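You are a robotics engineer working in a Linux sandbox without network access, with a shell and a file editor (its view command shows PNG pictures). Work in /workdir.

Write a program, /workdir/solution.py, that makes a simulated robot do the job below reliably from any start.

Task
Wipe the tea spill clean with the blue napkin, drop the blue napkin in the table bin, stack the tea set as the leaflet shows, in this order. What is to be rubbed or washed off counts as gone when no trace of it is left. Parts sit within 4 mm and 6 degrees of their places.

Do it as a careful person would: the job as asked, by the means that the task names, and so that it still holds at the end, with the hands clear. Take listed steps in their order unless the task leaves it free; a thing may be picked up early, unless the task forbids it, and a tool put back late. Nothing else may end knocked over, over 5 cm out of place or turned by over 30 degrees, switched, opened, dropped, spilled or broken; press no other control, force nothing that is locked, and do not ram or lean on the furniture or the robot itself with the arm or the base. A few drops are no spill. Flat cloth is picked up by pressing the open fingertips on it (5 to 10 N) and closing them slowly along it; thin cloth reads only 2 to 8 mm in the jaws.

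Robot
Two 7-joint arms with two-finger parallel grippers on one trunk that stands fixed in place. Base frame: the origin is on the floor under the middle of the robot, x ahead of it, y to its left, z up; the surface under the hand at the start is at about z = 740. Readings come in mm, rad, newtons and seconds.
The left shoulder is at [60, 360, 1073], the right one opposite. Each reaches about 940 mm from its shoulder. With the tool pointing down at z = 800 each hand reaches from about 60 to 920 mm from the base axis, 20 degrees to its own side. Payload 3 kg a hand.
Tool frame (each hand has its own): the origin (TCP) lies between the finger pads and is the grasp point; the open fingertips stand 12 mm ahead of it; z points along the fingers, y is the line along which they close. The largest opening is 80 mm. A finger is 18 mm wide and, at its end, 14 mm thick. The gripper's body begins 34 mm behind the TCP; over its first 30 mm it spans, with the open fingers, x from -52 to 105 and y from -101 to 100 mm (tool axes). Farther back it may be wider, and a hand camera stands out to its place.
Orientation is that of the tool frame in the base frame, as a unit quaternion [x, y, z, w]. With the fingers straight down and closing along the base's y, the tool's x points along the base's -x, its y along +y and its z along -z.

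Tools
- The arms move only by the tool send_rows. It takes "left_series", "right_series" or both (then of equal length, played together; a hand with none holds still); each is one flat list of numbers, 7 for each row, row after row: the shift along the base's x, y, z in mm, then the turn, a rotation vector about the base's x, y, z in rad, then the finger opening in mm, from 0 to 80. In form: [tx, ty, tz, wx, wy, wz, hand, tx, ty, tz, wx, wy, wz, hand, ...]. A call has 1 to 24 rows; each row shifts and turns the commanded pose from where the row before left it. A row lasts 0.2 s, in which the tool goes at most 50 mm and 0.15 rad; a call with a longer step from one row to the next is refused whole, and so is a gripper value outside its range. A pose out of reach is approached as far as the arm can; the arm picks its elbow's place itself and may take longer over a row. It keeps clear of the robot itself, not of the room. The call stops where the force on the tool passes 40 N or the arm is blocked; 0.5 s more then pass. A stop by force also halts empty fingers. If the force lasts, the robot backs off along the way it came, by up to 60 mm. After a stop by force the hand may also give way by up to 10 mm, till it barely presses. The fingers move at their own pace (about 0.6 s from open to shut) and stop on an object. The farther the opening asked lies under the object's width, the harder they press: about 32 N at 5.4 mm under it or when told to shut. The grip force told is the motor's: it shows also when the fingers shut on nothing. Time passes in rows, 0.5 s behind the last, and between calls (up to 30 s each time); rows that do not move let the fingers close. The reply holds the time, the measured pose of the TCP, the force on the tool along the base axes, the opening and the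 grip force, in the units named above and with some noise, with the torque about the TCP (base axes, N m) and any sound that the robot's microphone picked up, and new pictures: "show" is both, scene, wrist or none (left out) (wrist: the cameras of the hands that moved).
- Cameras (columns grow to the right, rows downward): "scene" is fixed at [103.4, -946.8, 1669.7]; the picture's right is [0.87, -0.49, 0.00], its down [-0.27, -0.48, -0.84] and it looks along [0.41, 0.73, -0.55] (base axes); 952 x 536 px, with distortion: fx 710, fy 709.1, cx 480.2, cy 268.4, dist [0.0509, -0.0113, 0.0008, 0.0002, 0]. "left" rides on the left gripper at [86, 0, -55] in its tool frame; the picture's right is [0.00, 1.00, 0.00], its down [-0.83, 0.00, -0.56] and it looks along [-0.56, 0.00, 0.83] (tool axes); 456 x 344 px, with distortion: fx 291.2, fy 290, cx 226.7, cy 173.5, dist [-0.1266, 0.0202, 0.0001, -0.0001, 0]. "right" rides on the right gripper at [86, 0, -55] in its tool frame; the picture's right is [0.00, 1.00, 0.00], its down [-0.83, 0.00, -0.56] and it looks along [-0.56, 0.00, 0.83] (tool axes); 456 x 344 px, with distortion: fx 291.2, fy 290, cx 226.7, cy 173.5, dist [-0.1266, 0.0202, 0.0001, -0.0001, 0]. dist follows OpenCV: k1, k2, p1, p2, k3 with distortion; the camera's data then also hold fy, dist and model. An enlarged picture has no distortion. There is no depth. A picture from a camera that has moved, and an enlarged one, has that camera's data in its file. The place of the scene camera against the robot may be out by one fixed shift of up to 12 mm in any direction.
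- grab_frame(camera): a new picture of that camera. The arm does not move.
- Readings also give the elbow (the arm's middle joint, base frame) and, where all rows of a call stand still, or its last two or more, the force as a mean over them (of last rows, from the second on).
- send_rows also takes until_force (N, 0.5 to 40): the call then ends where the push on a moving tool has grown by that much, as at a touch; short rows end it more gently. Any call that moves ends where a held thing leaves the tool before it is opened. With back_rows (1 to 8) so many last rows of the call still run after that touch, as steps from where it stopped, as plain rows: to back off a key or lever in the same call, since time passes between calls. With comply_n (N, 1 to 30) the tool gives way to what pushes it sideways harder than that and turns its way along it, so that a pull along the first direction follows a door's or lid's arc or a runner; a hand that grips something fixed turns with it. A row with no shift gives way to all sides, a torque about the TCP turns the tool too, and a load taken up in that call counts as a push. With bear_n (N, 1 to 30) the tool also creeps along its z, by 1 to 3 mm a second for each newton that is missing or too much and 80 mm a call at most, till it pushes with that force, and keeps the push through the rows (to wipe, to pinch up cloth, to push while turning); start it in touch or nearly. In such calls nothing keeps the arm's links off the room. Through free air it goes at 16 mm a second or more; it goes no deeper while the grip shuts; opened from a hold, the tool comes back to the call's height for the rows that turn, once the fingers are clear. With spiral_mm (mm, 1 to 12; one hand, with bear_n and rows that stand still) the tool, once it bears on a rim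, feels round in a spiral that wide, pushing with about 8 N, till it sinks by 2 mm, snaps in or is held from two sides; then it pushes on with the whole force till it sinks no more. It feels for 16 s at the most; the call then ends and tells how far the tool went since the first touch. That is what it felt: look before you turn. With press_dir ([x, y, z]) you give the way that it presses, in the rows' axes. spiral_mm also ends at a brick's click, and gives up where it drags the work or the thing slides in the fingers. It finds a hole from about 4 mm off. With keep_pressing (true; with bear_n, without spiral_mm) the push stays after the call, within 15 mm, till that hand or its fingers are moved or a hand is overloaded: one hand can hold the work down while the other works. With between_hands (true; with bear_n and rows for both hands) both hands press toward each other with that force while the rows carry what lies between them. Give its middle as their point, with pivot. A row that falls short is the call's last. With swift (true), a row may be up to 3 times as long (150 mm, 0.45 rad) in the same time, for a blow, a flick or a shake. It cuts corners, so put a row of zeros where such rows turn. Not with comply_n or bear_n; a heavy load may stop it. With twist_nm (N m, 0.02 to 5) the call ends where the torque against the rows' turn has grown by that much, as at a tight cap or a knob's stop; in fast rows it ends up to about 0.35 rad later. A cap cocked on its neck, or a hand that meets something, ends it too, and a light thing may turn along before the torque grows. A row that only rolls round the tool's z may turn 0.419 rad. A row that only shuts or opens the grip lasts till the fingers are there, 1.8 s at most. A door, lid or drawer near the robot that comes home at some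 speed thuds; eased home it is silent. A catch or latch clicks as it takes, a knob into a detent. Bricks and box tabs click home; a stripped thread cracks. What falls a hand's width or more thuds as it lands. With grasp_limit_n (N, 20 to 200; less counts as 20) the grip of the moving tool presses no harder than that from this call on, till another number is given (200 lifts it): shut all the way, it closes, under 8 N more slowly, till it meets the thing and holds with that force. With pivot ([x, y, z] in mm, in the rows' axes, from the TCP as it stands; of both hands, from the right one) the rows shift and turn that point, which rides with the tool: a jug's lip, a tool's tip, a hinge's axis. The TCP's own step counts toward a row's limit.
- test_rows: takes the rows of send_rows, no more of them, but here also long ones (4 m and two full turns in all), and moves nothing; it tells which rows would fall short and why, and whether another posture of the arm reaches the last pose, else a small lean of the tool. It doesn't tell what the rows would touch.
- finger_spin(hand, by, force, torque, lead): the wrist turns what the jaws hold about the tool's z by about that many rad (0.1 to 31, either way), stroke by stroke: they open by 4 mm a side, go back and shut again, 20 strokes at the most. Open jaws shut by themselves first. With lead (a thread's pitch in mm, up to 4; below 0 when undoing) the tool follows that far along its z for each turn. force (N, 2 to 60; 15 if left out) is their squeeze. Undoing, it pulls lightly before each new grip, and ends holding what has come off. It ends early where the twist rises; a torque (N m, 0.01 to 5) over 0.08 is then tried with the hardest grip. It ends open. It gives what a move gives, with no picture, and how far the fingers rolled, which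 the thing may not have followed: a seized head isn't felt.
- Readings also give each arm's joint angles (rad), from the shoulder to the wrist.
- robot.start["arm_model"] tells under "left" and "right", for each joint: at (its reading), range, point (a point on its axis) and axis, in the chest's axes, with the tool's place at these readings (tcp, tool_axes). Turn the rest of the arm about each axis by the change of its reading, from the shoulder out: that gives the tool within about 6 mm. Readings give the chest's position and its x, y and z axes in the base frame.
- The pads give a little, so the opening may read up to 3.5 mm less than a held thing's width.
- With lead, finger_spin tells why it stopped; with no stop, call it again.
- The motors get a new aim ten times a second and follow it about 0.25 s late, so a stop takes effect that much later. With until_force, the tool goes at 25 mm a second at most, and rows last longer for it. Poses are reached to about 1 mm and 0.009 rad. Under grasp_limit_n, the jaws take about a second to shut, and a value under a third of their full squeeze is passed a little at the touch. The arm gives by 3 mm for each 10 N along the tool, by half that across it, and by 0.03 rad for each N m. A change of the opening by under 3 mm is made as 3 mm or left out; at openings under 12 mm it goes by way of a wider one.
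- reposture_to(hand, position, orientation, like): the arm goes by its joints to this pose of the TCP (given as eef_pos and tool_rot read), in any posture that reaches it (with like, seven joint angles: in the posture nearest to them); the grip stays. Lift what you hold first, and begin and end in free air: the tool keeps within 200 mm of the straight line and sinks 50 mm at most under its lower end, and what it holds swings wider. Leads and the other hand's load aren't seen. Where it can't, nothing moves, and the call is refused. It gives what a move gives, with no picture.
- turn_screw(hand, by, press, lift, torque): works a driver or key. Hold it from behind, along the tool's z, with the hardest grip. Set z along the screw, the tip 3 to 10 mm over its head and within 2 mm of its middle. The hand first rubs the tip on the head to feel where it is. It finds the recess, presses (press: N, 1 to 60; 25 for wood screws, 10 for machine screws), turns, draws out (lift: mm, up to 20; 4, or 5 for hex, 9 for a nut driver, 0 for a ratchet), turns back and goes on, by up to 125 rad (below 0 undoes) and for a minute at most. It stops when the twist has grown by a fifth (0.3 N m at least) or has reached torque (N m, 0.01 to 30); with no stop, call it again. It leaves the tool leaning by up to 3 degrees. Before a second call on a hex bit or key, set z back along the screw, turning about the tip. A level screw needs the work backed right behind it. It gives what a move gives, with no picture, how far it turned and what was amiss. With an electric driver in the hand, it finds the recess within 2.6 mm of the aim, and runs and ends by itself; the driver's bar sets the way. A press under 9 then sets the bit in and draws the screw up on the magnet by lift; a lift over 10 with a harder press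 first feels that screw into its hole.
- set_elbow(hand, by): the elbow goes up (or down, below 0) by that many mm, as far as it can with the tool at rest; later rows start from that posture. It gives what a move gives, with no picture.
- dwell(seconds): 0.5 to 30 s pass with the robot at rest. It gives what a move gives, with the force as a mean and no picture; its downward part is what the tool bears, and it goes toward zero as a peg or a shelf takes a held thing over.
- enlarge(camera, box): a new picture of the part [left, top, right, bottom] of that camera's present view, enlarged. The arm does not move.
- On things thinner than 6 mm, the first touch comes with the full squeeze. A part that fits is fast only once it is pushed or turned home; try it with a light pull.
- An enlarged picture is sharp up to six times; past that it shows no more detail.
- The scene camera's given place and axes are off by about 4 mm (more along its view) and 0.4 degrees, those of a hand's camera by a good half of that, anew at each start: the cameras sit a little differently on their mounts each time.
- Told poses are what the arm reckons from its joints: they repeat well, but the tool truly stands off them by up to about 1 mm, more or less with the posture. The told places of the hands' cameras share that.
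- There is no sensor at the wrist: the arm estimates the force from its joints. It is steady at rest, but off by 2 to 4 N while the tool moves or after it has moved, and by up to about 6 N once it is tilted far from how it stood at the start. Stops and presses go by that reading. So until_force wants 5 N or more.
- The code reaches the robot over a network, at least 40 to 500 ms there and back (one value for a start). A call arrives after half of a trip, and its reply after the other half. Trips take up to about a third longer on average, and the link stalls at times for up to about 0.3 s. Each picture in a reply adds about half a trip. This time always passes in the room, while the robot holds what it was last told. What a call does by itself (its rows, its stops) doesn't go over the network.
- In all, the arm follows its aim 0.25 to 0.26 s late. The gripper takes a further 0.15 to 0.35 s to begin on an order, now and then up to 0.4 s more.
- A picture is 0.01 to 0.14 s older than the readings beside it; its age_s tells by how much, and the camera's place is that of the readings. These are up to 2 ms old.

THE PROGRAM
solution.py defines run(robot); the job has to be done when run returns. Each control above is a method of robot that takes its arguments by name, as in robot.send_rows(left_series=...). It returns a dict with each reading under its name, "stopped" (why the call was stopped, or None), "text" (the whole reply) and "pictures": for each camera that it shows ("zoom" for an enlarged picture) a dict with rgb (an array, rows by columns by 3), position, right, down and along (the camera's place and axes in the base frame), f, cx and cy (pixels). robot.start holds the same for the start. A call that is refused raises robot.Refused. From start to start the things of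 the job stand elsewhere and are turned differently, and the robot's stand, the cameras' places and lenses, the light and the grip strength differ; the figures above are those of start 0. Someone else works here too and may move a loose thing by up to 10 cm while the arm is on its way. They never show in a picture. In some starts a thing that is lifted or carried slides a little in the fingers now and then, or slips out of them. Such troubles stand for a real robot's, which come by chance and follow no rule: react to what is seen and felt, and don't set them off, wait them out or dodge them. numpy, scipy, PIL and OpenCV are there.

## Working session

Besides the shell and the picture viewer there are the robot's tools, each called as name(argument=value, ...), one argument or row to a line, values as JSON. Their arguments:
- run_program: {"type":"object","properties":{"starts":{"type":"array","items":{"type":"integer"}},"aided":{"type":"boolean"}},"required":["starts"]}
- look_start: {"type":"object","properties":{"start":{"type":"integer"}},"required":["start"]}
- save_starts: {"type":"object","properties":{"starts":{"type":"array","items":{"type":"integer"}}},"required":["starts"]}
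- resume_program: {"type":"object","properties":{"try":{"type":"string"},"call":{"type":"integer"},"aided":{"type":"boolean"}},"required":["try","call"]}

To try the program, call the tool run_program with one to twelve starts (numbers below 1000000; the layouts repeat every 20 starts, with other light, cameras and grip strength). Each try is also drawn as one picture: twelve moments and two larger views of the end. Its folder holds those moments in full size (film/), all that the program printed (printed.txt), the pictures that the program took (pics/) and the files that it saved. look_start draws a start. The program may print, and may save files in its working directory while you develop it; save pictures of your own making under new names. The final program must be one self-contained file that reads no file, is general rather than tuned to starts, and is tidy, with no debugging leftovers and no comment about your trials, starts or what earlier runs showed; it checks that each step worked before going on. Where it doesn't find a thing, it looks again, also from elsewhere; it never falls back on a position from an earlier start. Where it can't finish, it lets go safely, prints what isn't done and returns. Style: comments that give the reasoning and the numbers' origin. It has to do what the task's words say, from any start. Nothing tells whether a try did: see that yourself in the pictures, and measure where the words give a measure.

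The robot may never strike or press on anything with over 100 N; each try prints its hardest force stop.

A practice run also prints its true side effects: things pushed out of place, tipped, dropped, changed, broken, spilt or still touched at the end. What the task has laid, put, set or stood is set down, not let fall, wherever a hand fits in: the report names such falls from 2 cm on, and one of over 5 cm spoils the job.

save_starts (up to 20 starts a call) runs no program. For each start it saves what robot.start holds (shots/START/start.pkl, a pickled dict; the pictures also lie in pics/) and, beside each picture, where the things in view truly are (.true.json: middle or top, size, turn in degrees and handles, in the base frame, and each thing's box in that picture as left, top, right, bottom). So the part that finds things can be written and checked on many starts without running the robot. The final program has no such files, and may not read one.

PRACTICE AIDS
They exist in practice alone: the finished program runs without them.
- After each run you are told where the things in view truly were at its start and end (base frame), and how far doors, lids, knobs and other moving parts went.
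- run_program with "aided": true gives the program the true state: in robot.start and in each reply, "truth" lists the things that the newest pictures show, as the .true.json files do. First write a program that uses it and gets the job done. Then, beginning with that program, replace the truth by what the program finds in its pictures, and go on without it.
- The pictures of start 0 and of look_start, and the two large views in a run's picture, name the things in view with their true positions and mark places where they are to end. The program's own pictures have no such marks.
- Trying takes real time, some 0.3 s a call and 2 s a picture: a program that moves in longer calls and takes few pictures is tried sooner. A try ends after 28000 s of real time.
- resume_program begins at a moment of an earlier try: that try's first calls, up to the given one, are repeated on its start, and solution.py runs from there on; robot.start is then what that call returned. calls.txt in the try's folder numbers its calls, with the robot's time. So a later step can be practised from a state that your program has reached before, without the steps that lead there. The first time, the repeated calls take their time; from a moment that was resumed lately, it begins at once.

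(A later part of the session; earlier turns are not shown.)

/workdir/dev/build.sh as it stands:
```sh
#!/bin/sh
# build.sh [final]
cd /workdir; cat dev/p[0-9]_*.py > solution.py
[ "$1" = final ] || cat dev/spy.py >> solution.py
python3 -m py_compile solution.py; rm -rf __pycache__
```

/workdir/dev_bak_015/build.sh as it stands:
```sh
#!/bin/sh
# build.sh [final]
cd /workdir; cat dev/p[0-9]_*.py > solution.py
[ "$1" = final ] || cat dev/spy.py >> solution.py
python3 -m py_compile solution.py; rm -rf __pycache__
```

```bash
cd /workdir && sed -n 361,700p dev/p5_job.py; cat dev/spy.py; ls dev
```

```text
            cost = max(self.cost(arm, pose, 3, obstacles) for pose in poses)
            options.append((cost + 10 * len(names), yaw, names))
        cost, yaw, names = min(options)
        if cost == np.inf:
            raise Trouble("the hand does not fit over the spill")
        return yaw, names

    def set_aside(self, name, spill, wiper):
        """The napkin must stay in the wiping arm's reach, so tea things go to the other side."""
        thing = self.things[name]
        if name == "napkin":
            self.take_napkin(wiper)
            self.lay_napkin(wiper, spill)
        elif name == "block":
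            self.block_home = self.block_home or thing
            self.shift(name, self.free_spots(thing, thing.pos, spill), [wiper])
        else:
            spots = self.free_spots(thing, thing.pos - (0, 150 * wiper.side, 0), spill)
            self.shift(name, spots, self.arms)

    def uncover(self, arm):
        """Find the whole spill and clear away what stands on or near it."""
        # If no tea shows, something covers it; what has the widest foot is looked under first.
        suspects = ["cup", "block", "napkin", "teapot"]
        for _ in range(8):
            hint = self.tea if len(self.tea) else self.table.tea
            if len(hint):
                self.tea = np.vstack([self.tea, self.tea_near(hint.mean(0))])
            if len(self.tea):
                names = self.wipe_plan(arm)[1]
                if not names:
                    return
                self.set_aside(names[0], self.tea.mean(0), arm)
            elif suspects := [name for name in suspects if name in self.things]:
                name = suspects.pop(0)
                self.set_aside(name, self.things[name].pos, arm)
            self.survey()
        raise Trouble("can't lay the spill bare")

    def take_napkin(self, arm):
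        """Pinch the napkin up by its middle, as the task sheet tells."""
        if "napkin" not in self.things:
            raise Trouble("can't see the napkin")
        napkin, obstacles = self.things["napkin"], self.obstacles("napkin", "block")
        options = []
        for yaw in YAWS:
            # A wide pinch makes the deeper fold, but on the block both tips must bear on its top.
            opening = min(60, 32 / max(abs(np.cos(yaw)), 0.1)) if self.draped else 36
            pose = tool(napkin.pos + (36 if self.draped else 14) * UP, napkin.yaw + yaw)
            options.append((self.cost(arm, pose, opening, obstacles) - opening / 10, opening, pose))
        cost, opening, pose = min(options, key=lambda option: option[0])
        if cost == np.inf:
            raise Trouble("the hand does not fit over the napkin")
        self.use(arm).travel(hover(pose))
        pose = pose.carried(napkin, self.inspect(arm.look(), "napkin"))
        arm.fingers(opening)
        arm.settle(pose.at_height(TABLE + 55))
        if not arm.lower(TABLE + 6, 2.5):
            raise Trouble("the fingers felt no napkin")
        arm.opening = 0
        arm.send([[0] * 6 + [opening * share] for share in np.clip(np.arange(7, -2, -1) / 6, 0, 1)],
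                 bear_n=7)
        self.check_napkin(arm)
        arm.load, self.draped = (self.things.pop("napkin"), arm.pose), False
        arm.move(hover(arm.pose), 15)
        self.check_napkin(arm)

    def check_napkin(self, arm):
        if not CLOTH < arm.width < 12:
            arm.load = None
            arm.fingers(OPEN)
            raise Trouble("the napkin is not in the fingers")

    def lay_napkin(self, arm, spill):
        """Lay the napkin on a free part of the table, from where the hand can take it again.

        The finger that it may be caught on is drawn out of it while the other one pins it down.
        """
        obstacles, side = self.obstacles("napkin"), self.caught_side
        for spot, yaw in product(self.free_spots(arm.load[0], spill, spill), YAWS[::3]):
            pose = tool(spot.pos + 17 * UP, yaw).moved(spin=side * 15 * DEG * heading(yaw))
            pull = side * OPEN / 2 * pose.rot[:, 1]  # keeps the pinning finger where it is
            ends = (pose, 0), (pose.moved(pull), OPEN)
            if all(self.cost(arm, *end, obstacles) < DETOUR / 2 for end in ends):
                arm.travel(hover(pose))
                self.touch_table(arm)
                arm.opening = OPEN
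                rows = [[*pull / 8, 0, 0, 0, OPEN * k / 8] for k in range(1, 9)]
                arm.send([[0] * 7] * 2 + rows + [[0] * 6 + [OPEN]] * 2, bear_n=12)
                self.release_napkin(arm)
                return
        raise Trouble("there is no room to lay the napkin down")

    def release_napkin(self, arm):
        """Open the fingers. If the cloth stays caught on a pad, hold it again and note on which."""
        napkin = arm.load[0]
        self.let_go(arm)
        view, pose = arm.look(), arm.pose
        arm.fingers(0)
        if arm.width > CLOTH:
            tips = {side: pose.to_base(grid(24, CELL) + (0, 45 * side, 12)) for side in (-1, 1)}
            self.caught_side = max(tips, key=lambda side: blue_share(view, tips[side]))
            arm.load = napkin, arm.pose
            raise Trouble("the napkin is caught on a finger")
        arm.fingers(OPEN)

    def touch_table(self, arm):
        if arm.lower(TABLE + 26, 5) or not arm.lower(TABLE + 6, 2.5):
            raise Trouble("the napkin did not come down on the table")

    def rub(self, arm):
        """Rub the whole area in lanes that overlap, first one way and then across."""
        yaw, names = self.wipe_plan(arm)
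        if names:
            raise Trouble(f"the {names[0]} stands too near the tea")
        low, high = self.wipe_area()
        path = []
        for lanes in (1, 0):
            shares = np.linspace(0, 1, int((high - low)[lanes] / 12) + 2)  # a tip is 18 mm wide
            ends = [(share, (k + end) % 2) for k, share in enumerate(shares) for end in (0, 1)]
            path += [low + (high - low) * ((b, a, 0) if lanes else (a, b, 0)) for a, b in ends]
        steps = np.diff(along(np.array(path), 14)[0], axis=0)
        self.use(arm).travel(hover(tool(path[0], yaw)))
        self.check_napkin(arm)
        self.touch_table(arm)
        arm.send([[*step, 0, 0, 0, 0] for step in [np.zeros(3)] * 2 + list(steps)], bear_n=8)
        arm.move(hover(arm.pose), 15)
        self.check_napkin(arm)

    def wipe(self):
        arm = self.nearest_arm(self.things["bin"].pos)
        self.uncover(arm)
        self.take_napkin(arm)
        for _ in range(4):
            self.rub(arm)
            left = self.tea_near(self.tea.mean(0))
            if not len(left):
                return
            self.tea = np.vstack([self.tea, left])
        raise Trouble("traces of tea are left")

    # ---- step 2: the bin

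    def discard(self):
        arm = next((arm for arm in self.arms if arm.load), None)
        if arm is None and not self.napkin_in_bin():
            arm = self.nearest_arm(self.things["bin"].pos)
            self.take_napkin(arm)
        if arm:
            self.drop(arm)
            if not self.napkin_in_bin():
                raise Trouble("the napkin is not in the bin")

    def drop(self, arm):
        """Let go over the bin's middle or a little short of it, as low as the hand fits."""
        target, obstacles = self.things["bin"], self.obstacles()
        outward = heading(arm.azimuth(target.pos))
        options = []
        for yaw, lean, short, z in product(YAWS, range(0, 36, 7), (0, 10, 20), (105, 120, 135)):
            pose = tool(target.pos - short * outward + z * UP, yaw, lean * DEG)
            cost = self.cost(arm, pose, OPEN, obstacles) + lean / 20 + short / 10 + z / 30
            options.append((cost, pose))
        cost, pose = min(options, key=lambda option: option[0])
        if cost == np.inf:
            raise Trouble("the bin is out of reach")
        self.use(arm).travel(pose.at_height(CRUISE))
        self.check_napkin(arm)
        arm.move(pose, 15)
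        self.release_napkin(arm)

    def napkin_in_bin(self):
        view = self.look_down(self.things["bin"].pos, 300)
        target = self.inspect(view, "bin")
        view.balance(self.table.ground, self.others())
        square = grid(120, CELL).reshape(121, 121, 3)
        blue = blue_at(view, target.pos + square + target.shape.height * UP) > 0
        beyond = norm(square) - target.shape.radius
        inside = blue & (beyond < -5)
        hangs_out = ndimage.binary_propagation(inside, mask=blue) & (beyond > 5)
        # 500 mm2 are a tenth of it, as it lies folded.
        return inside.sum() * CELL ** 2 > 500 and not hangs_out.any()

    def block_is_home(self):
        """Within half of what the task allows. A turn of 15 degrees moves its corners by 12 mm."""
        if "block" not in self.things:
            raise Trouble("can't see the block")
        block, home = self.things["block"], self.block_home
        # It looks the same after half a turn, but it has never been turned that far.
        turned = wrap(block.yaw - home.yaw, np.pi)
        self.things["block"] = block.at(block.pos, turn(turned * UP) @ home.rot)
        return norm(block.pos - home.pos) < 25 and abs(turned) < 15 * DEG

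    def put_block_back(self):
        if self.block_home and not self.block_is_home():
            arm = self.shift("block", [self.block_home], self.arms)
            self.inspect(arm.look(), "block")

    # ---- step 3: the tea set

    def seat(self, name):
        """Where a part belongs: centred, its handle over the middle of the trivet's right side.

        Each part has 1 mm of play or more in the one below. That goes toward the trivet's middle,
        so that offsets do not add up.
        """
        base, trivet = self.things[STACK[name][0]], self.things["trivet"]
        inward = (trivet.pos - base.pos) * (1, 1, 0)
        place = base.pos + inward / max(norm(inward), 1) + STACK[name][1] * UP
        return Thing(name, place, turn((wrap(trivet.yaw, np.pi / 2) - np.pi / 2) * UP))

    def misfit(self, name):
        """How far a part is from its place, as a share of the task's 4 mm and 6 degrees."""
        thing, seat = self.things[name], self.seat(name)
        turned = abs(wrap(thing.yaw - seat.yaw)) if thing.shape.period else 0
        off_centre = norm((thing.pos - self.things["trivet"].pos)[:2])
        return max(norm(thing.pos - seat.pos) / 4, off_centre / 4, turned / (6 * DEG))

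    def review(self, arm):
        """Measure the top of the stack and whatever shows under it, all in one picture."""
        view, before = arm.look(), dict(self.things)
        *lower, top = "trivet", *self.parts_on("trivet")
        self.inspect(view, top)
        hidden = [name for name in reversed(lower) if not self.measure(view, name, 4)]
        if "trivet" in hidden and len(view.outline(before["trivet"], self.others())[0]) > 80:
            raise Trouble("the trivet is not where it should be")  # a third of it ought to show
        # Each posture of the arm sees things a little shifted. What is hidden shifts with the rest.
        lowest = next(name for name in [*lower, top] if name not in hidden)
        for name in hidden:
            self.note(before[name].moved(self.things[lowest].pos - before[lowest].pos))

    def next_part(self):
        """The lowest part that is not in its place. The one on top is put right twice for less
        than that, since the cameras may err by a quarter of the margin."""
        for name in STACK:
            final = self.parts_on(name) or self.placings[name] > 2
            if self.misfit(name) > (1 if final else 0.75):
                return name
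        return None

    def ways_to_seat(self, thing):
        """The plans for a part that are less awkward than changing the grip on the way."""
        seat = self.seat(thing.name)
        least = min((plan.cost for plan in self.plans(seat, seat, self.arms)), default=0)
        return [plan for plan in self.plans(thing, seat, self.arms) if plan.cost < least + DETOUR]

    def hand_over(self, name):
        """Set a part down between the arms, where one grip can bring it on to its seat."""
        spots = self.free_spots(self.things[name], (600, 0, TABLE))[:20]
        goals = (spot.moved(spin=spin * UP) for spot, spin in product(spots, (0, 1.5, -1.5)))
        self.shift(name, filter(self.ways_to_seat, goals), self.arms)

    def stack_part(self, name):
        plan = self.choose(self.ways_to_seat(self.things[name]))
        if plan is None:
            self.hand_over(name)
            return
        # The seat is measured with the hand as it will be when it sets the part down, so that
        # the arm's own error, which depends on its posture, drops out.
        arm = plan.arm
        arm.travel(hover(plan.place))
        self.review(arm)
        if self.next_part() not in list(STACK)[:list(STACK).index(name)]:  # all under it is right
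            seat = self.seat(name)
            goal = seat if seat.shape.period else seat.at(seat.pos, plan.goal.rot)
            self.take(arm, name, plan.pick)
            self.lift(arm, goal)
            self.set_down(arm, goal)
            self.placings[name] += 1
            self.review(arm)

    def stack(self):
        for _ in range(20):
            name = self.next_part()
            if name is None:
                return
            # What sits on a misplaced part comes off first. So does a misplaced teapot itself:
            # it hides the cup, which may have turned with it.
            in_the_way = self.parts_on("cup" if name == "teapot" else name)
            if in_the_way:
                self.hand_over(in_the_way[-1])
            else:
                self.stack_part(name)
        raise Trouble("a part does not stay in its place")

    # ---- when something goes wrong

    def put_down(self, arm):
        """Put the load back where it stood, or the napkin on a free part of the table."""
        if arm.held.name in GRIPS:
            self.check_hold(arm)
            self.set_down(arm, self.things[arm.held.name])
        else:
            self.lay_napkin(arm, self.tea.mean(0) if len(self.tea) else arm.load[0].pos)

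    def make_safe(self):
        """Empty the hands and draw them up."""
        for arm in self.arms:
            for _ in range(2):
                if arm.load:
                    with suppress(Trouble):
                        self.put_down(self.use(arm))
            if arm.load:
                self.let_go(arm)
            if arm.opening == 0:  # where the block has slipped out, the napkin may be left in them
                arm.fingers(GRIPS["lid"].enter)
            if arm.pose.pos[2] < CRUISE:
                arm.move(arm.pose.at_height(CRUISE), 20)
            if arm.opening < OPEN:
                arm.fingers(OPEN)


def attempt(job, aim, step, errors):
    """Try a step till it works, from a fresh look after each trouble. Tells whether it did."""
    for count in range(ATTEMPTS):
        try:
            if count or job.table is None:
                job.make_safe()
                job.survey()
            step()
            return True
        except errors as trouble:
            print(f"Trying to {aim}: {trouble}")
    return False


def run(robot):
    job, errors = Job(robot), (Trouble, robot.Refused)
    steps = [("wipe the spill", job.wipe), ("drop the napkin in the bin", job.discard),
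             ("put the napkin's block back", job.put_block_back), ("stack the tea set", job.stack)]
    while steps and attempt(job, *steps[0], errors):
        steps.pop(0)
    try:
        job.make_safe()
        for arm in job.arms:
            arm.park()
    except errors as trouble:
        print(f"Drawing the hands back: {trouble}")
    print("Not done: " + "; ".join(aim for aim, _ in steps) if steps else "Done.")


# ======== development only: logging ========
import builtins, pickle, time, traceback, functools
_L=open('log.txt','w',buffering=1); _T={}; _now=[0]; _n=[0]; _depth=[0]; _calls=[0]
np.set_printoptions(precision=1,suppress=True,linewidth=200)
_NAMES={'trivet':'square trivet','cup':'tea cup','teapot':'teapot','strainer':'tea strainer','lid':'teapot lid','bin':'table bin','napkin':'blue napkin','block':'napkin rest'}
def log(*a): builtins.print(f'{_calls[0]:3d} {_now[0]:6.1f}',' '*_depth[0],*a,file=_L)
def print(*a): builtins.print(*a); log('PRINT',*a)
def _truth(name):
    t=_T.get(_NAMES[name])
    if not t: return ''
    c=np.array(t.get('centre',t.get('top')),float)+{'cup':-17,'teapot':2}.get(name,0)*heading(t.get('yaw',0)*DEG)
    return f" true {c[:2]} z{t.get('foot_top_z',c[2])} yaw {t.get('yaw')} tilt {t.get('tilt')}"
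def _s(x):
    if isinstance(x,Thing): return f'{x.name}{x.pos} y{wrap(x.yaw)/DEG:.1f} t{x.tilt/DEG:.1f}'
    if isinstance(x,Pose): return f'{x.pos} y{wrap(x.yaw)/DEG:.0f} l{np.arcsin(np.clip(x.rot[:,2]@heading(x.yaw),-1,1))/DEG:.0f}'
    if isinstance(x,Plan): return f'cost {x.cost:.1f} {x.arm.name} {_s(x.pick)} -> {_s(x.place)}'
    if isinstance(x,Arm): return x.name
    if isinstance(x,View): return f'#{x.n}'
    if isinstance(x,np.ndarray) and x.ndim==2: return f'{len(x)}pts '+(f'{x.min(0)}..{x.max(0)}' if len(x) else '')
    if isinstance(x,list) and len(x)>5: return f'[{len(x)}]'
    if isinstance(x,(list,tuple)): return '('+', '.join(map(_s,x))+')'
    if isinstance(x,float): return f'{x:.2f}'
    return str(x)[:60]
def _wrap(cls,name,after=None):
    f=getattr(cls,name,None)
    if f is None: return
    @functools.wraps(f)
    def g(self,*a,**k):
        log(name,*map(_s,a)); _depth[0]+=1; t=time.process_time()
        try:
            r=f(self,*a,**k)
            if r is not None or after: log('=',_s(r) if r is not None else '',after(self,r,*a) if after else '',f'cpu {time.process_time()-t:.1f}')
            return r
        finally: _depth[0]-=1
    setattr(cls,name,g)
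_AFTER={'take_stock':lambda j,r,*a:f'draped {j.draped} tea {_s(j.table.tea)}'+''.join('\n              '+_s(t)+_truth(t.name) for t in j.things.values()),
 'measure':lambda j,r,v,n,*a:f'{_s(j.things[n])} sup {support(j.things[n],[v],j.others(n)):.2f}'+_truth(n),
 'next_part':lambda j,r:str([round(float(j.misfit(n)),2) for n in STACK]),
 'see_load':lambda j,r,arm:f'#{_n[0]-1} {_s(arm.held)} w {arm.width}'+_truth(arm.held.name),
 'take':lambda j,r,arm,*a:f'w {arm.width} intool {arm.pose.to_own(arm.held.pos)}','take_napkin':lambda j,r,arm,*a:f'w {arm.width}','rub':lambda j,r,arm,*a:f'w {arm.width}'}
for _m in [m for m in vars(Job) if not m.startswith('_') and m not in('others','use','nearest_arm','cost','obstacles','holds','plans','seat','is_seated','wipe_area','check_hold','check_napkin','parts_on','inspect','locate','misfit','clearance','note','ways_to_seat','locate_napkin')]: _wrap(Job,_m,_AFTER.get(_m))
_wrap(Arm,'lower',lambda a,r,*x:f'{a.pose.pos} F{a.reading[a.name+"_contact_force"]}')
_wrap(Arm,'calibrate',lambda a,r,*x:f'{a.calibrated} {a.mount[:3]}')
_look=Arm.look
def _look2(self,*a,**k):
    v=_look(self,*a,**k); v.n=_n[0]; _n[0]+=1
    p=dict(self.robot.pic); p.update(cam=self.name,truth=dict(_T),mount=self.mount.copy(),state={k:x for k,x in self.reading.items() if k not in('pictures','truth','text','arm_model')},
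        things=[(t.name,t.pos,t.rot) for t in _job[0].things.values()],held=self.load and (self.held.name,self.held.pos,self.held.rot))
    p['png']=cv2.imencode('.png',p.pop('rgb'))[1]
    pickle.dump(p,open('shot%03d.pkl'%v.n,'wb')); return v
Arm.look=_look2
_job=[]; _init=Job.__init__
def _init2(self,robot): _job.append(self); _init(self,robot)
Job.__init__=_init2
class _Spy:
    def __init__(s,r): s.r=r; s.start=r.start; s.Refused=r.Refused; s.see(r.start)
    def see(s,x):
        for t in x.get('truth') or []:
            o=_T.get(t['name']); _T[t['name']]=t
            if o and 'centre' in o and 'centre' in t and norm(np.subtract(o['centre'],t['centre']))>3 and not any(a.load and _NAMES[a.held.name]==t['name'] for a in _job[0].arms): log('   truth moved',t['name'],o['centre'],'->',t['centre'],t.get('yaw'),t.get('tilt'))
    def __getattr__(s,n):
        def f(**k):
            x=getattr(s.r,n)(**k); _calls[0]+=1; _now[0]=x.get('time',_now[0]); s.see(x)
            for p in (x.get('pictures') or {}).values(): s.pic=p
            for a in (_job[0].arms if _job and n=='send_rows' else []):
                if a.load and a.name+'_series' in k: log('   . w',x[a.name+'_gripper_width'],x[a.name+'_grasp_force'],'z',x[a.name+'_eef_pos'][2],'F',x[a.name+'_contact_force'])
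            odd=[l[:230] for l in x['text'].split('\n') if not l.startswith(('left_','right_','chest','time','left joints','right joints','taken')) and 'as was asked' not in l and 'every row is in reach' not in l]
            if odd and n not in('enlarge',): log('  !',n,*odd)
            return x
        return f
_run=run
ATTEMPTS=int(open('/workdir/dev/attempts').read())
def run(robot):
    try: _run(_Spy(robot))
    except Exception: log(traceback.format_exc()); raise
    log('cpu',time.process_time())
__pycache__
attempts
build.sh
ed.py
grips.py
lg.sh
off.py
p1_shapes.py
p2_vision.py
p3_find.py
p4_arm.py
p5_job.py
prof.py
spy.py
tile.py
truth.py
xlib.py
```

```bash
cd /workdir && cat dev/attempts; echo 6 > dev/attempts; dev/build.sh; awk 'length>100' dev/p[1-5]_*.py; cat dev/lg.sh; df -h . | tail -1
```

```text
4
#!/bin/sh
# lg.sh run from-pattern n
sed -n "/$2/,\$p" /workdir/runs/$1/log.txt | grep "sup 0\|= cost\|truth moved\|PRINT\|= True \[\|!\| #.* w \|= .* \[[0-9.]*, [0-9.]*, [0-9.]*, " | sed 's/ cpu.*//; s/  */ /g; s/intool//; s/ t0.0//; s/\.0\b//g' | cut -d' ' -f3- | cut -c1-170 | head -${3:-30}
/dev/vda        252G  3.8G   78G   5% /
```

run_program(
  starts=[107,112,113,114,115,116,117,118,119,120,121,122],
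)

```text
start 107: the program ran to its end; ended at 423 s after 243 calls; force stops 0; side effects: none; picture: runs/021_start107/film.png
truly, at the start (base frame, mm): blue napkin middle [645.0, 265.0, 759.0], its own corners [[590.0, 317.0, 750.0], [590.0, 212.0, 752.0], [700.0, 212.0, 751.0], [700.0, 318.0, 751.0]], 100% lying open; tea spill middle [630.0, 125.0, 740.0], turned 0.0 degrees; table bin top [855.0, 280.0, 744.0], turned 2.0 degrees; square trivet middle [790.0, 9.0, 743.0], turned -91.0 degrees; tea cup middle [611.0, 67.0, 773.0], turned 115.0 degrees; teapot middle [754.0, -289.0, 777.0], turned 119.0 degrees; tea strainer middle [603.0, -298.0, 771.0], turned 32.0 degrees; teapot lid middle [642.0, -131.0, 756.0], turned 6.0 degrees; table bin middle [855.0, 280.0, 790.0], turned 2.0 degrees
truly, at the end (base frame, mm): blue napkin middle [854.0, 284.0, 754.0], its own corners [[807.0, 282.0, 749.0], [851.0, 229.0, 758.0], [906.0, 284.0, 750.0], [839.0, 340.0, 764.0]], 47% lying open; table bin top [855.0, 280.0, 744.0], turned 2.0 degrees; square trivet middle [790.0, 9.0, 743.0], turned -91.0 degrees; tea cup middle [789.0, -8.0, 780.0], turned -91.0 degrees; teapot middle [789.0, 11.0, 841.0], turned -91.0 degrees; tea strainer middle [790.0, 10.0, 857.0], turned 46.0 degrees; teapot lid middle [790.0, 10.0, 897.0], turned 20.0 degrees
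Done.

start 112: the program ran to its end; ended at 381 s after 254 calls; force stops 0; side effects: none; picture: runs/021_start112/film.png
truly, at the start (base frame, mm): blue napkin middle [645.0, 315.0, 759.0], its own corners [[590.0, 367.0, 750.0], [590.0, 262.0, 752.0], [700.0, 262.0, 751.0], [700.0, 368.0, 751.0]], 100% lying open; square trivet middle [785.0, 93.0, 743.0], turned -105.0 degrees; tea cup middle [610.0, 146.0, 773.0], turned -85.0 degrees; teapot middle [739.0, -151.0, 777.0], turned -147.0 degrees; tea strainer middle [580.0, -224.0, 771.0], turned -108.0 degrees; teapot lid middle [635.0, -3.0, 756.0], turned 11.0 degrees; table bin middle [831.0, 321.0, 790.0], turned -1.0 degrees
truly, at the end (base frame, mm): square trivet middle [785.0, 93.0, 743.0], turned -105.0 degrees; tea cup middle [781.0, 76.0, 780.0], turned -105.0 degrees; teapot middle [786.0, 95.0, 841.0], turned -104.0 degrees; tea strainer middle [787.0, 93.0, 857.0], turned -77.0 degrees; teapot lid middle [787.0, 92.0, 897.0], turned 27.0 degrees; napkin rest middle [645.0, 315.0, 751.0], turned -90.0 degrees
Done.

start 113: the program ran to its end; ended at 480 s after 288 calls; force stops 0; side effects: none; picture: runs/021_start113/film.png
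truly, at the start (base frame, mm): blue napkin middle [615.0, 104.0, 759.0], its own corners [[540.0, 116.0, 750.0], [599.0, 29.0, 752.0], [690.0, 91.0, 751.0], [631.0, 178.0, 751.0]], 100% lying open; square trivet middle [789.0, -3.0, 743.0], turned -92.0 degrees; tea cup middle [614.0, -27.0, 773.0], turned -103.0 degrees; teapot middle [757.0, -323.0, 777.0], turned -80.0 degrees; tea strainer middle [736.0, -140.0, 771.0], turned -162.0 degrees; teapot lid middle [606.0, -193.0, 756.0], turned -26.0 degrees; napkin rest middle [615.0, 104.0, 751.0], turned -56.0 degrees; table bin middle [832.0, 212.0, 790.0], turned -17.0 degrees
truly, at the end (base frame, mm): square trivet middle [789.0, -3.0, 743.0], turned -92.0 degrees; tea cup middle [788.0, -20.0, 780.0], turned -92.0 degrees; teapot middle [790.0, -1.0, 841.0], turned -92.0 degrees; tea strainer middle [789.0, -3.0, 857.0], turned -164.0 degrees; teapot lid middle [790.0, -3.0, 897.0], turned -28.0 degrees
Done.

start 114: the program ran to its end; ended at 557 s after 325 calls; force stops 0; side effects: none; picture: runs/021_start114/film.png
truly, at the start (base frame, mm): blue napkin middle [656.0, 274.0, 759.0], its own corners [[610.0, 334.0, 750.0], [594.0, 230.0, 752.0], [702.0, 213.0, 751.0], [719.0, 317.0, 751.0]], 100% lying open; tea spill middle [630.0, 225.0, 740.0], turned 0.0 degrees; square trivet middle [773.0, 135.0, 743.0], turned -87.0 degrees; tea cup middle [630.0, 130.0, 773.0], turned 89.0 degrees; teapot middle [704.0, -57.0, 777.0], turned 98.0 degrees; tea strainer middle [802.0, -202.0, 771.0], turned -10.0 degrees; teapot lid middle [598.0, -6.0, 756.0], turned -1.0 degrees
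truly, at the end (base frame, mm): blue napkin middle [850.0, 360.0, 756.0], its own corners [[892.0, 394.0, 768.0], [840.0, 395.0, 785.0], [813.0, 328.0, 749.0], [880.0, 328.0, 778.0]], 42% lying open; square trivet middle [773.0, 135.0, 743.0], turned -87.0 degrees; tea cup middle [775.0, 118.0, 780.0], turned -86.0 degrees; teapot middle [774.0, 136.0, 841.0], turned -87.0 degrees; tea strainer middle [773.0, 134.0, 857.0], turned 24.0 degrees; teapot lid middle [774.0, 135.0, 897.0], turned 18.0 degrees
Done.

start 115: the program ran to its end; ended at 323 s after 195 calls; force stops 0; side effects: none; picture: runs/021_start115/film.png
truly, at the start (base frame, mm): blue napkin middle [645.0, 165.0, 759.0], its own corners [[590.0, 217.0, 750.0], [590.0, 112.0, 752.0], [700.0, 112.0, 751.0], [700.0, 218.0, 751.0]], 100% lying open; tea spill middle [630.0, 25.0, 740.0], turned 0.0 degrees; table bin top [856.0, 137.0, 744.0], turned 10.0 degrees; square trivet middle [787.0, -87.0, 743.0], turned -85.0 degrees; tea cup middle [613.0, -106.0, 773.0], turned -173.0 degrees; teapot middle [736.0, -337.0, 777.0], turned 102.0 degrees; tea strainer middle [560.0, -403.0, 771.0], turned -105.0 degrees; teapot lid middle [589.0, -264.0, 756.0], turned -12.0 degrees; table bin middle [856.0, 137.0, 790.0], turned 10.0 degrees
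truly, at the end (base frame, mm): blue napkin middle [844.0, 151.0, 752.0], its own corners [[784.0, 174.0, 753.0], [849.0, 98.0, 744.0], [908.0, 145.0, 744.0], [838.0, 202.0, 745.0]], 56% lying open; table bin top [856.0, 137.0, 744.0], turned 10.0 degrees; square trivet middle [787.0, -87.0, 743.0], turned -85.0 degrees; tea cup middle [789.0, -103.0, 780.0], turned -85.0 degrees; teapot middle [787.0, -85.0, 841.0], turned -84.0 degrees; tea strainer middle [788.0, -88.0, 857.0], turned -85.0 degrees; teapot lid middle [789.0, -88.0, 897.0], turned -6.0 degrees
Done.

start 116: the program ran to its end; ended at 532 s after 305 calls; force stops 0; side effects: none; picture: runs/021_start116/film.png
truly, at the start (base frame, mm): blue napkin middle [709.0, 162.0, 759.0], its own corners [[638.0, 188.0, 750.0], [681.0, 91.0, 752.0], [781.0, 136.0, 751.0], [739.0, 233.0, 751.0]], 100% lying open; tea spill middle [630.0, 125.0, 740.0], turned 0.0 degrees; square trivet middle [750.0, -40.0, 743.0], turned 87.0 degrees; tea cup middle [575.0, 100.0, 773.0], turned 121.0 degrees; teapot middle [734.0, -284.0, 777.0], turned 145.0 degrees; tea strainer middle [578.0, -254.0, 771.0], turned -38.0 degrees; teapot lid middle [603.0, -58.0, 756.0], turned -83.0 degrees; napkin rest middle [709.0, 162.0, 751.0], turned -66.0 degrees
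truly, at the end (base frame, mm): blue napkin middle [879.0, 292.0, 753.0], its own corners [[823.0, 316.0, 770.0], [840.0, 242.0, 757.0], [931.0, 256.0, 765.0], [923.0, 338.0, 750.0]], 67% lying open; square trivet middle [750.0, -40.0, 743.0], turned 87.0 degrees; tea cup middle [750.0, -56.0, 780.0], turned -93.0 degrees; teapot middle [750.0, -37.0, 841.0], turned -93.0 degrees; tea strainer middle [749.0, -39.0, 857.0], turned -26.0 degrees; teapot lid middle [750.0, -39.0, 897.0], turned -86.0 degrees
Done.

start 117: the program ran to its end; ended at 523 s after 309 calls; force stops 0; side effects: none; picture: runs/021_start117/film.png
truly, at the start (base frame, mm): blue napkin middle [617.0, 267.0, 759.0], its own corners [[569.0, 326.0, 750.0], [556.0, 221.0, 752.0], [665.0, 209.0, 751.0], [678.0, 313.0, 751.0]], 100% lying open; table bin top [863.0, 367.0, 744.0], turned 19.0 degrees; square trivet middle [776.0, 129.0, 743.0], turned -92.0 degrees; tea cup middle [641.0, 139.0, 773.0], turned -88.0 degrees; teapot middle [758.0, -161.0, 777.0], turned 57.0 degrees; tea strainer middle [611.0, -220.0, 771.0], turned 148.0 degrees; teapot lid middle [599.0, -73.0, 756.0], turned -31.0 degrees
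truly, at the end (base frame, mm): blue napkin middle [847.0, 381.0, 752.0], its own corners [[784.0, 385.0, 748.0], [829.0, 333.0, 761.0], [890.0, 395.0, 764.0], [859.0, 430.0, 747.0]], 53% lying open; table bin top [863.0, 367.0, 744.0], turned 19.0 degrees; square trivet middle [776.0, 129.0, 743.0], turned -92.0 degrees; tea cup middle [776.0, 113.0, 780.0], turned -92.0 degrees; teapot middle [777.0, 131.0, 841.0], turned -92.0 degrees; tea strainer middle [775.0, 129.0, 857.0], turned 176.0 degrees; teapot lid middle [775.0, 129.0, 897.0], turned -17.0 degrees
Done.

start 118: the program ran to its end; ended at 507 s after 287 calls; force stops 0; side effects: none; picture: runs/021_start118/film.png
truly, at the start (base frame, mm): blue napkin middle [645.0, 265.0, 759.0], its own corners [[590.0, 317.0, 750.0], [590.0, 212.0, 752.0], [700.0, 212.0, 751.0], [700.0, 318.0, 751.0]], 100% lying open; tea spill middle [630.0, 125.0, 740.0], turned 0.0 degrees; square trivet middle [761.0, -10.0, 743.0], turned -92.0 degrees; tea cup middle [599.0, 5.0, 773.0], turned 125.0 degrees; teapot middle [708.0, -254.0, 777.0], turned 84.0 degrees; tea strainer middle [546.0, -239.0, 771.0], turned 56.0 degrees; teapot lid middle [597.0, -119.0, 756.0], turned -10.0 degrees
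truly, at the end (base frame, mm): blue napkin middle [915.0, 282.0, 753.0], its own corners [[857.0, 265.0, 749.0], [928.0, 235.0, 744.0], [976.0, 279.0, 744.0], [901.0, 327.0, 762.0]], 50% lying open; square trivet middle [789.0, -18.0, 743.0], turned -101.0 degrees; tea cup middle [786.0, -33.0, 780.0], turned -101.0 degrees; teapot middle [790.0, -15.0, 841.0], turned -101.0 degrees
Trying to stack the tea set: the trivet is not where it should be
Done.

start 119: the program ran to its end; ended at 686 s after 364 calls; force stops 0; side effects: none; picture: runs/021_start119/film.png
truly, at the start (base frame, mm): blue napkin middle [713.0, 172.0, 759.0], its own corners [[650.0, 213.0, 750.0], [669.0, 110.0, 752.0], [777.0, 130.0, 751.0], [758.0, 234.0, 751.0]], 100% lying open; tea spill middle [630.0, 125.0, 740.0], turned 0.0 degrees; square trivet middle [748.0, -64.0, 743.0], turned -178.0 degrees; tea cup middle [585.0, 88.0, 773.0], turned 82.0 degrees; teapot middle [748.0, -273.0, 777.0], turned 38.0 degrees; tea strainer middle [593.0, -267.0, 771.0], turned -128.0 degrees; teapot lid middle [587.0, -114.0, 756.0], turned -29.0 degrees; table bin middle [924.0, 245.0, 790.0], turned 1.0 degrees
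truly, at the end (base frame, mm): square trivet middle [748.0, -64.0, 743.0], turned -178.0 degrees; tea cup middle [748.0, -81.0, 780.0], turned -88.0 degrees; teapot middle [748.0, -62.0, 841.0], turned -89.0 degrees
Trying to put the napkin's block back: stopped in row 5 (left hand): the held thing left the tool; the commanded pose is now the measured one
Trying to put the napkin's block back: stopped in row 5 (left hand): the held thing left the tool; the commanded pose is now the measured one
Done.

start 120: the program ran to its end; ended at 388 s after 237 calls; force stops 0; side effects: none; picture: runs/021_start120/film.png
truly, at the start (base frame, mm): blue napkin middle [645.0, 265.0, 759.0], its own corners [[590.0, 317.0, 750.0], [590.0, 212.0, 752.0], [700.0, 212.0, 751.0], [700.0, 318.0, 751.0]], 100% lying open; tea spill middle [630.0, 125.0, 740.0], turned 0.0 degrees; square trivet middle [785.0, 57.0, 743.0], turned -95.0 degrees; tea cup middle [609.0, 20.0, 773.0], turned 61.0 degrees; teapot middle [774.0, -150.0, 777.0], turned -5.0 degrees; tea strainer middle [712.0, -309.0, 771.0], turned -23.0 degrees; teapot lid middle [554.0, -153.0, 756.0], turned 137.0 degrees
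truly, at the end (base frame, mm): square trivet middle [786.0, 56.0, 743.0], turned -95.0 degrees; tea cup middle [785.0, 40.0, 780.0], turned -95.0 degrees; teapot middle [787.0, 59.0, 841.0], turned -95.0 degrees; tea strainer middle [787.0, 56.0, 857.0], turned 1.0 degrees; teapot lid middle [787.0, 56.0, 897.0], turned 162.0 degrees
Done.

start 121: the program ran to its end; ended at 376 s after 227 calls; force stops 0; side effects: none; picture: runs/021_start121/film.png
truly, at the start (base frame, mm): blue napkin middle [645.0, 265.0, 759.0], its own corners [[590.0, 317.0, 750.0], [590.0, 212.0, 752.0], [700.0, 212.0, 751.0], [700.0, 318.0, 751.0]], 100% lying open; tea spill middle [630.0, 125.0, 740.0], turned 0.0 degrees; table bin top [900.0, 274.0, 744.0], turned 5.0 degrees; square trivet middle [780.0, 3.0, 743.0], turned -86.0 degrees; tea cup middle [600.0, 9.0, 773.0], turned -44.0 degrees; teapot middle [752.0, -239.0, 777.0], turned 119.0 degrees; tea strainer middle [594.0, -258.0, 771.0], turned 7.0 degrees; teapot lid middle [609.0, -140.0, 756.0], turned -31.0 degrees; table bin middle [900.0, 274.0, 790.0], turned 5.0 degrees
truly, at the end (base frame, mm): blue napkin middle [883.0, 284.0, 752.0], its own corners [[820.0, 261.0, 758.0], [909.0, 238.0, 744.0], [948.0, 306.0, 744.0], [855.0, 330.0, 747.0]], 58% lying open; table bin top [900.0, 274.0, 744.0], turned 5.0 degrees; square trivet middle [780.0, 3.0, 743.0], turned -86.0 degrees; tea cup middle [781.0, -14.0, 780.0], turned -86.0 degrees; teapot middle [780.0, 4.0, 841.0], turned -86.0 degrees; tea strainer middle [779.0, 2.0, 857.0], turned 27.0 degrees; teapot lid middle [778.0, 2.0, 897.0], turned -12.0 degrees
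Trying to wipe the spill: the cup is not where it should be
Done.

start 122: the program ran to its end; ended at 524 s after 314 calls; force stops 0; side effects: none; picture: runs/021_start122/film.png
truly, at the start (base frame, mm): blue napkin middle [621.0, 52.0, 759.0], its own corners [[553.0, 87.0, 750.0], [583.0, -14.0, 752.0], [688.0, 18.0, 751.0], [658.0, 118.0, 751.0]], 100% lying open; table bin top [907.0, 181.0, 744.0], turned -7.0 degrees; square trivet middle [776.0, -53.0, 743.0], turned 179.0 degrees; tea cup middle [606.0, -80.0, 773.0], turned -53.0 degrees; teapot middle [789.0, -254.0, 777.0], turned -99.0 degrees; tea strainer middle [612.0, -343.0, 771.0], turned -14.0 degrees; teapot lid middle [669.0, -245.0, 756.0], turned -5.0 degrees
truly, at the end (base frame, mm): blue napkin middle [916.0, 183.0, 754.0], its own corners [[870.0, 153.0, 746.0], [923.0, 151.0, 777.0], [948.0, 206.0, 788.0], [898.0, 233.0, 745.0]], 50% lying open; square trivet middle [776.0, -53.0, 743.0], turned 179.0 degrees; tea cup middle [777.0, -70.0, 780.0], turned -91.0 degrees; teapot middle [777.0, -51.0, 841.0], turned -91.0 degrees; tea strainer middle [779.0, -53.0, 857.0], turned -1.0 degrees; teapot lid middle [778.0, -54.0, 897.0], turned 9.0 degrees
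Trying to stack the tea set: the cup is not where it should be
Done.
```

View /workdir/runs/021_start118/film.png

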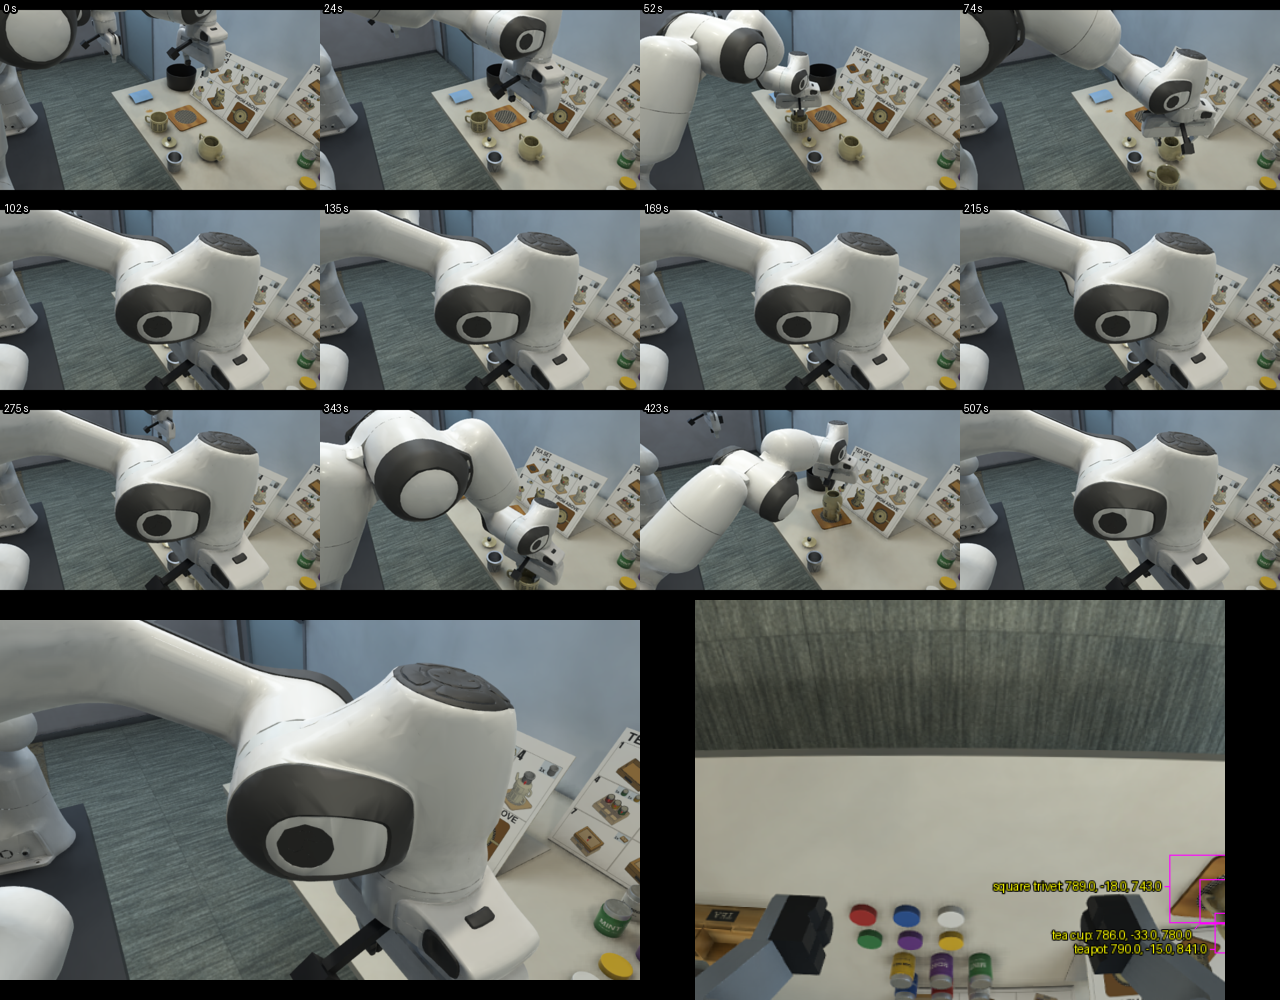

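View /workdir/runs/021_start119/film.png

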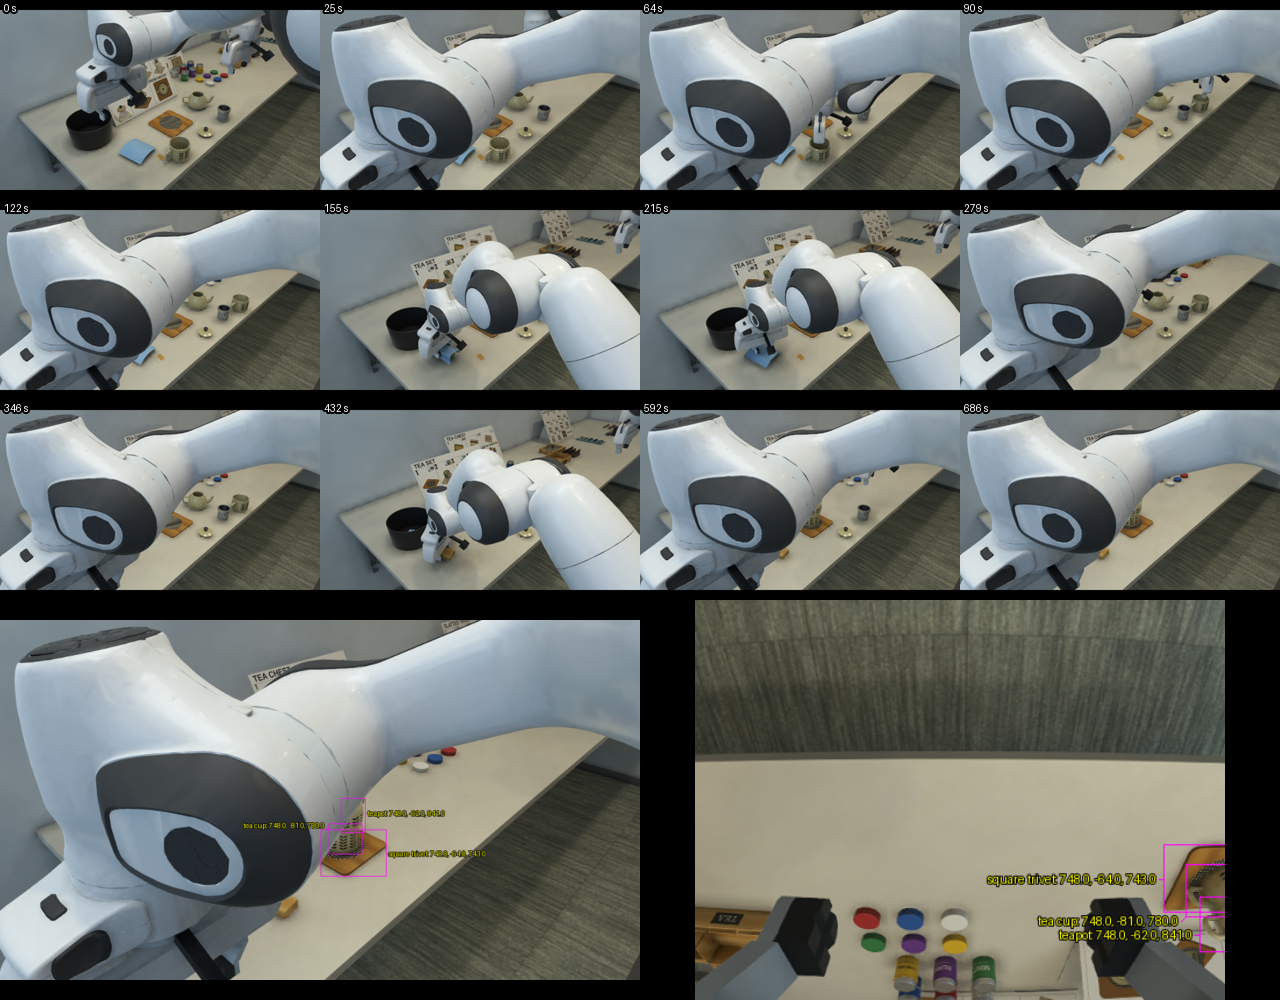

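```bash
cd /workdir && ls runs/021_start118 runs/021_start118/film | head -80 | tr '\n' ' '; tail -30 runs/021_start118/log.txt | cut -c1-160; tail -22 runs/021_start119/log.txt | cut -c1-160
```

```text
runs/021_start118: calls.txt film film.png log.txt pics printed.txt shot000.pkl shot001.pkl shot002.pkl shot003.pkl shot004.pkl shot005.pkl shot006.pkl shot007.pkl shot008.pkl shot009.pkl shot010.pkl shot011.pkl shot012.pkl shot013.pkl shot014.pkl shot015.pkl shot016.pkl shot017.pkl shot018.pkl shot019.pkl shot020.pkl shot021.pkl shot022.pkl shot023.pkl shot024.pkl shot025.pkl shot026.pkl shot027.pkl shot028.pkl shot029.pkl shot030.pkl shot031.pkl shot032.pkl shot033.pkl shot034.pkl shot035.pkl shot036.pkl shot037.pkl shot038.pkl shot039.pkl shot040.pkl shot041.pkl shot042.pkl shot043.pkl shot044.pkl shot045.pkl solution.py  runs/021_start118/film: 00_0s.png 01_24s.png 02_52s.png 03_74s.png 04_102s.png 05_135s.png 06_169s.png 07_215s.png 08_275s.png 09_343s.png 10_423s.png 11_507s.png 273  484.5    set_down right lid[788.4 -16.9 878.9] y4.0 t0.0
274  487.6        . w 16.7 31.4 z 939.4 F [-1.2, 1.1, -2.9]
275  488.4        . w 16.7 30.9 z 939.3 F [-0.5, 0.8, -3.0]
275  488.4     see_load right
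276  488.4      = 0.00 #44 lid[788.5 -16.7 907.1] y4.1 t0.2 w 16.7 cpu 0.3
277  490.1        . w 16.7 31.1 z 939.5 F [-0.9, 1.6, -0.4]
278  490.9        . w 16.7 31.1 z 939.5 F [-0.9, 1.3, -0.7]
278  490.9     lower 919.09 3
279  492.9         . w 16.7 30.9 z 919.7 F [-1.5, 1.0, 1.3]
279  492.9      = False [787.6 -17.8 919.7] F[-1.5, 1.0, 1.3] cpu 0.0
279  492.9     lower 910.09 1.50
280  495.0         . w 16.7 30.9 z 912.2 F [-1.1, 0.8, 3.7]
280  495.0      = False [787.7 -17.5 912.2] F[-1.1, 0.8, 3.7] cpu 0.0
280  495.0     let_go right
283  499.6    review right
284  499.6     measure #45 lid
284  499.6      = True lid[788.  -17.  880.2] y4.0 t0.0 sup 0.65 cpu 0.0
284  499.6     measure #45 strainer 4
284  499.6      = False strainer[789.  -16.1 825.4] y3.7 t0.0 sup 0.14 cpu 0.0
284  499.6     measure #45 teapot 4
284  499.6      = True teapot[789.1 -16.5 805.2] y-101.5 t0.0 sup 0.76 cpu 0.3
284  499.6     measure #45 cup 4
284  499.6      = False cup[788.9 -16.3 747.5] y-101.6 t0.0 sup 0.57 cpu 0.2
284  499.6     measure #45 trivet 4
284  499.6      = True trivet[788.  -17.4 740.1] y78.7 t0.0 sup 0.74 cpu 0.1
284  499.6   next_part
284  499.6    =  [0.35, 0.34, 0.52, 0.31] cpu 0.0
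284  499.6  make_safe
287  507.0  PRINT Done.
287  507.0  cpu 22.600553939
356  669.5         . w 16.8 22.5 z 920.3 F [-0.2, 1.4, 1.3]
356  669.5      = False [747.1 -65.5 920.3] F[-0.2, 1.4, 1.3] cpu 0.0
356  669.5     lower 910.29 1.50
357  671.9         . w 16.8 22.4 z 912.1 F [-1.7, 0.8, 6.1]
357  671.9      = False [747.1 -65.8 912.1] F[-1.7, 0.8, 6.1] cpu 0.0
357  671.9     let_go right
360  677.3    review right
361  677.3     measure #57 lid
361  677.3      = True lid[747.2 -65.9 879.7] y1.8 t0.0 sup 0.77 cpu 0.1
361  677.3     measure #57 strainer 4
361  677.3      = True strainer[746.9 -67.  826.1] y16.6 t0.0 sup 0.66 cpu 0.0
361  677.3     measure #57 teapot 4
361  677.3      = True teapot[747.4 -66.  805. ] y-88.6 t0.0 sup 0.79 cpu 0.3
361  677.3     measure #57 cup 4
361  677.3      = False cup[746.7 -65.3 746.8] y-87.9 t0.0 sup 0.48 cpu 0.3
361  677.3     measure #57 trivet 4
361  677.3      = True trivet[747.  -65.8 740.7] y1.5 t0.0 sup 0.75 cpu 0.1
361  677.3   next_part
361  677.3    =  [0.28, 0.34, 0.39, 0.08] cpu 0.0
361  677.3  make_safe
364  685.3  PRINT Done.
364  685.3  cpu 27.013208604
```

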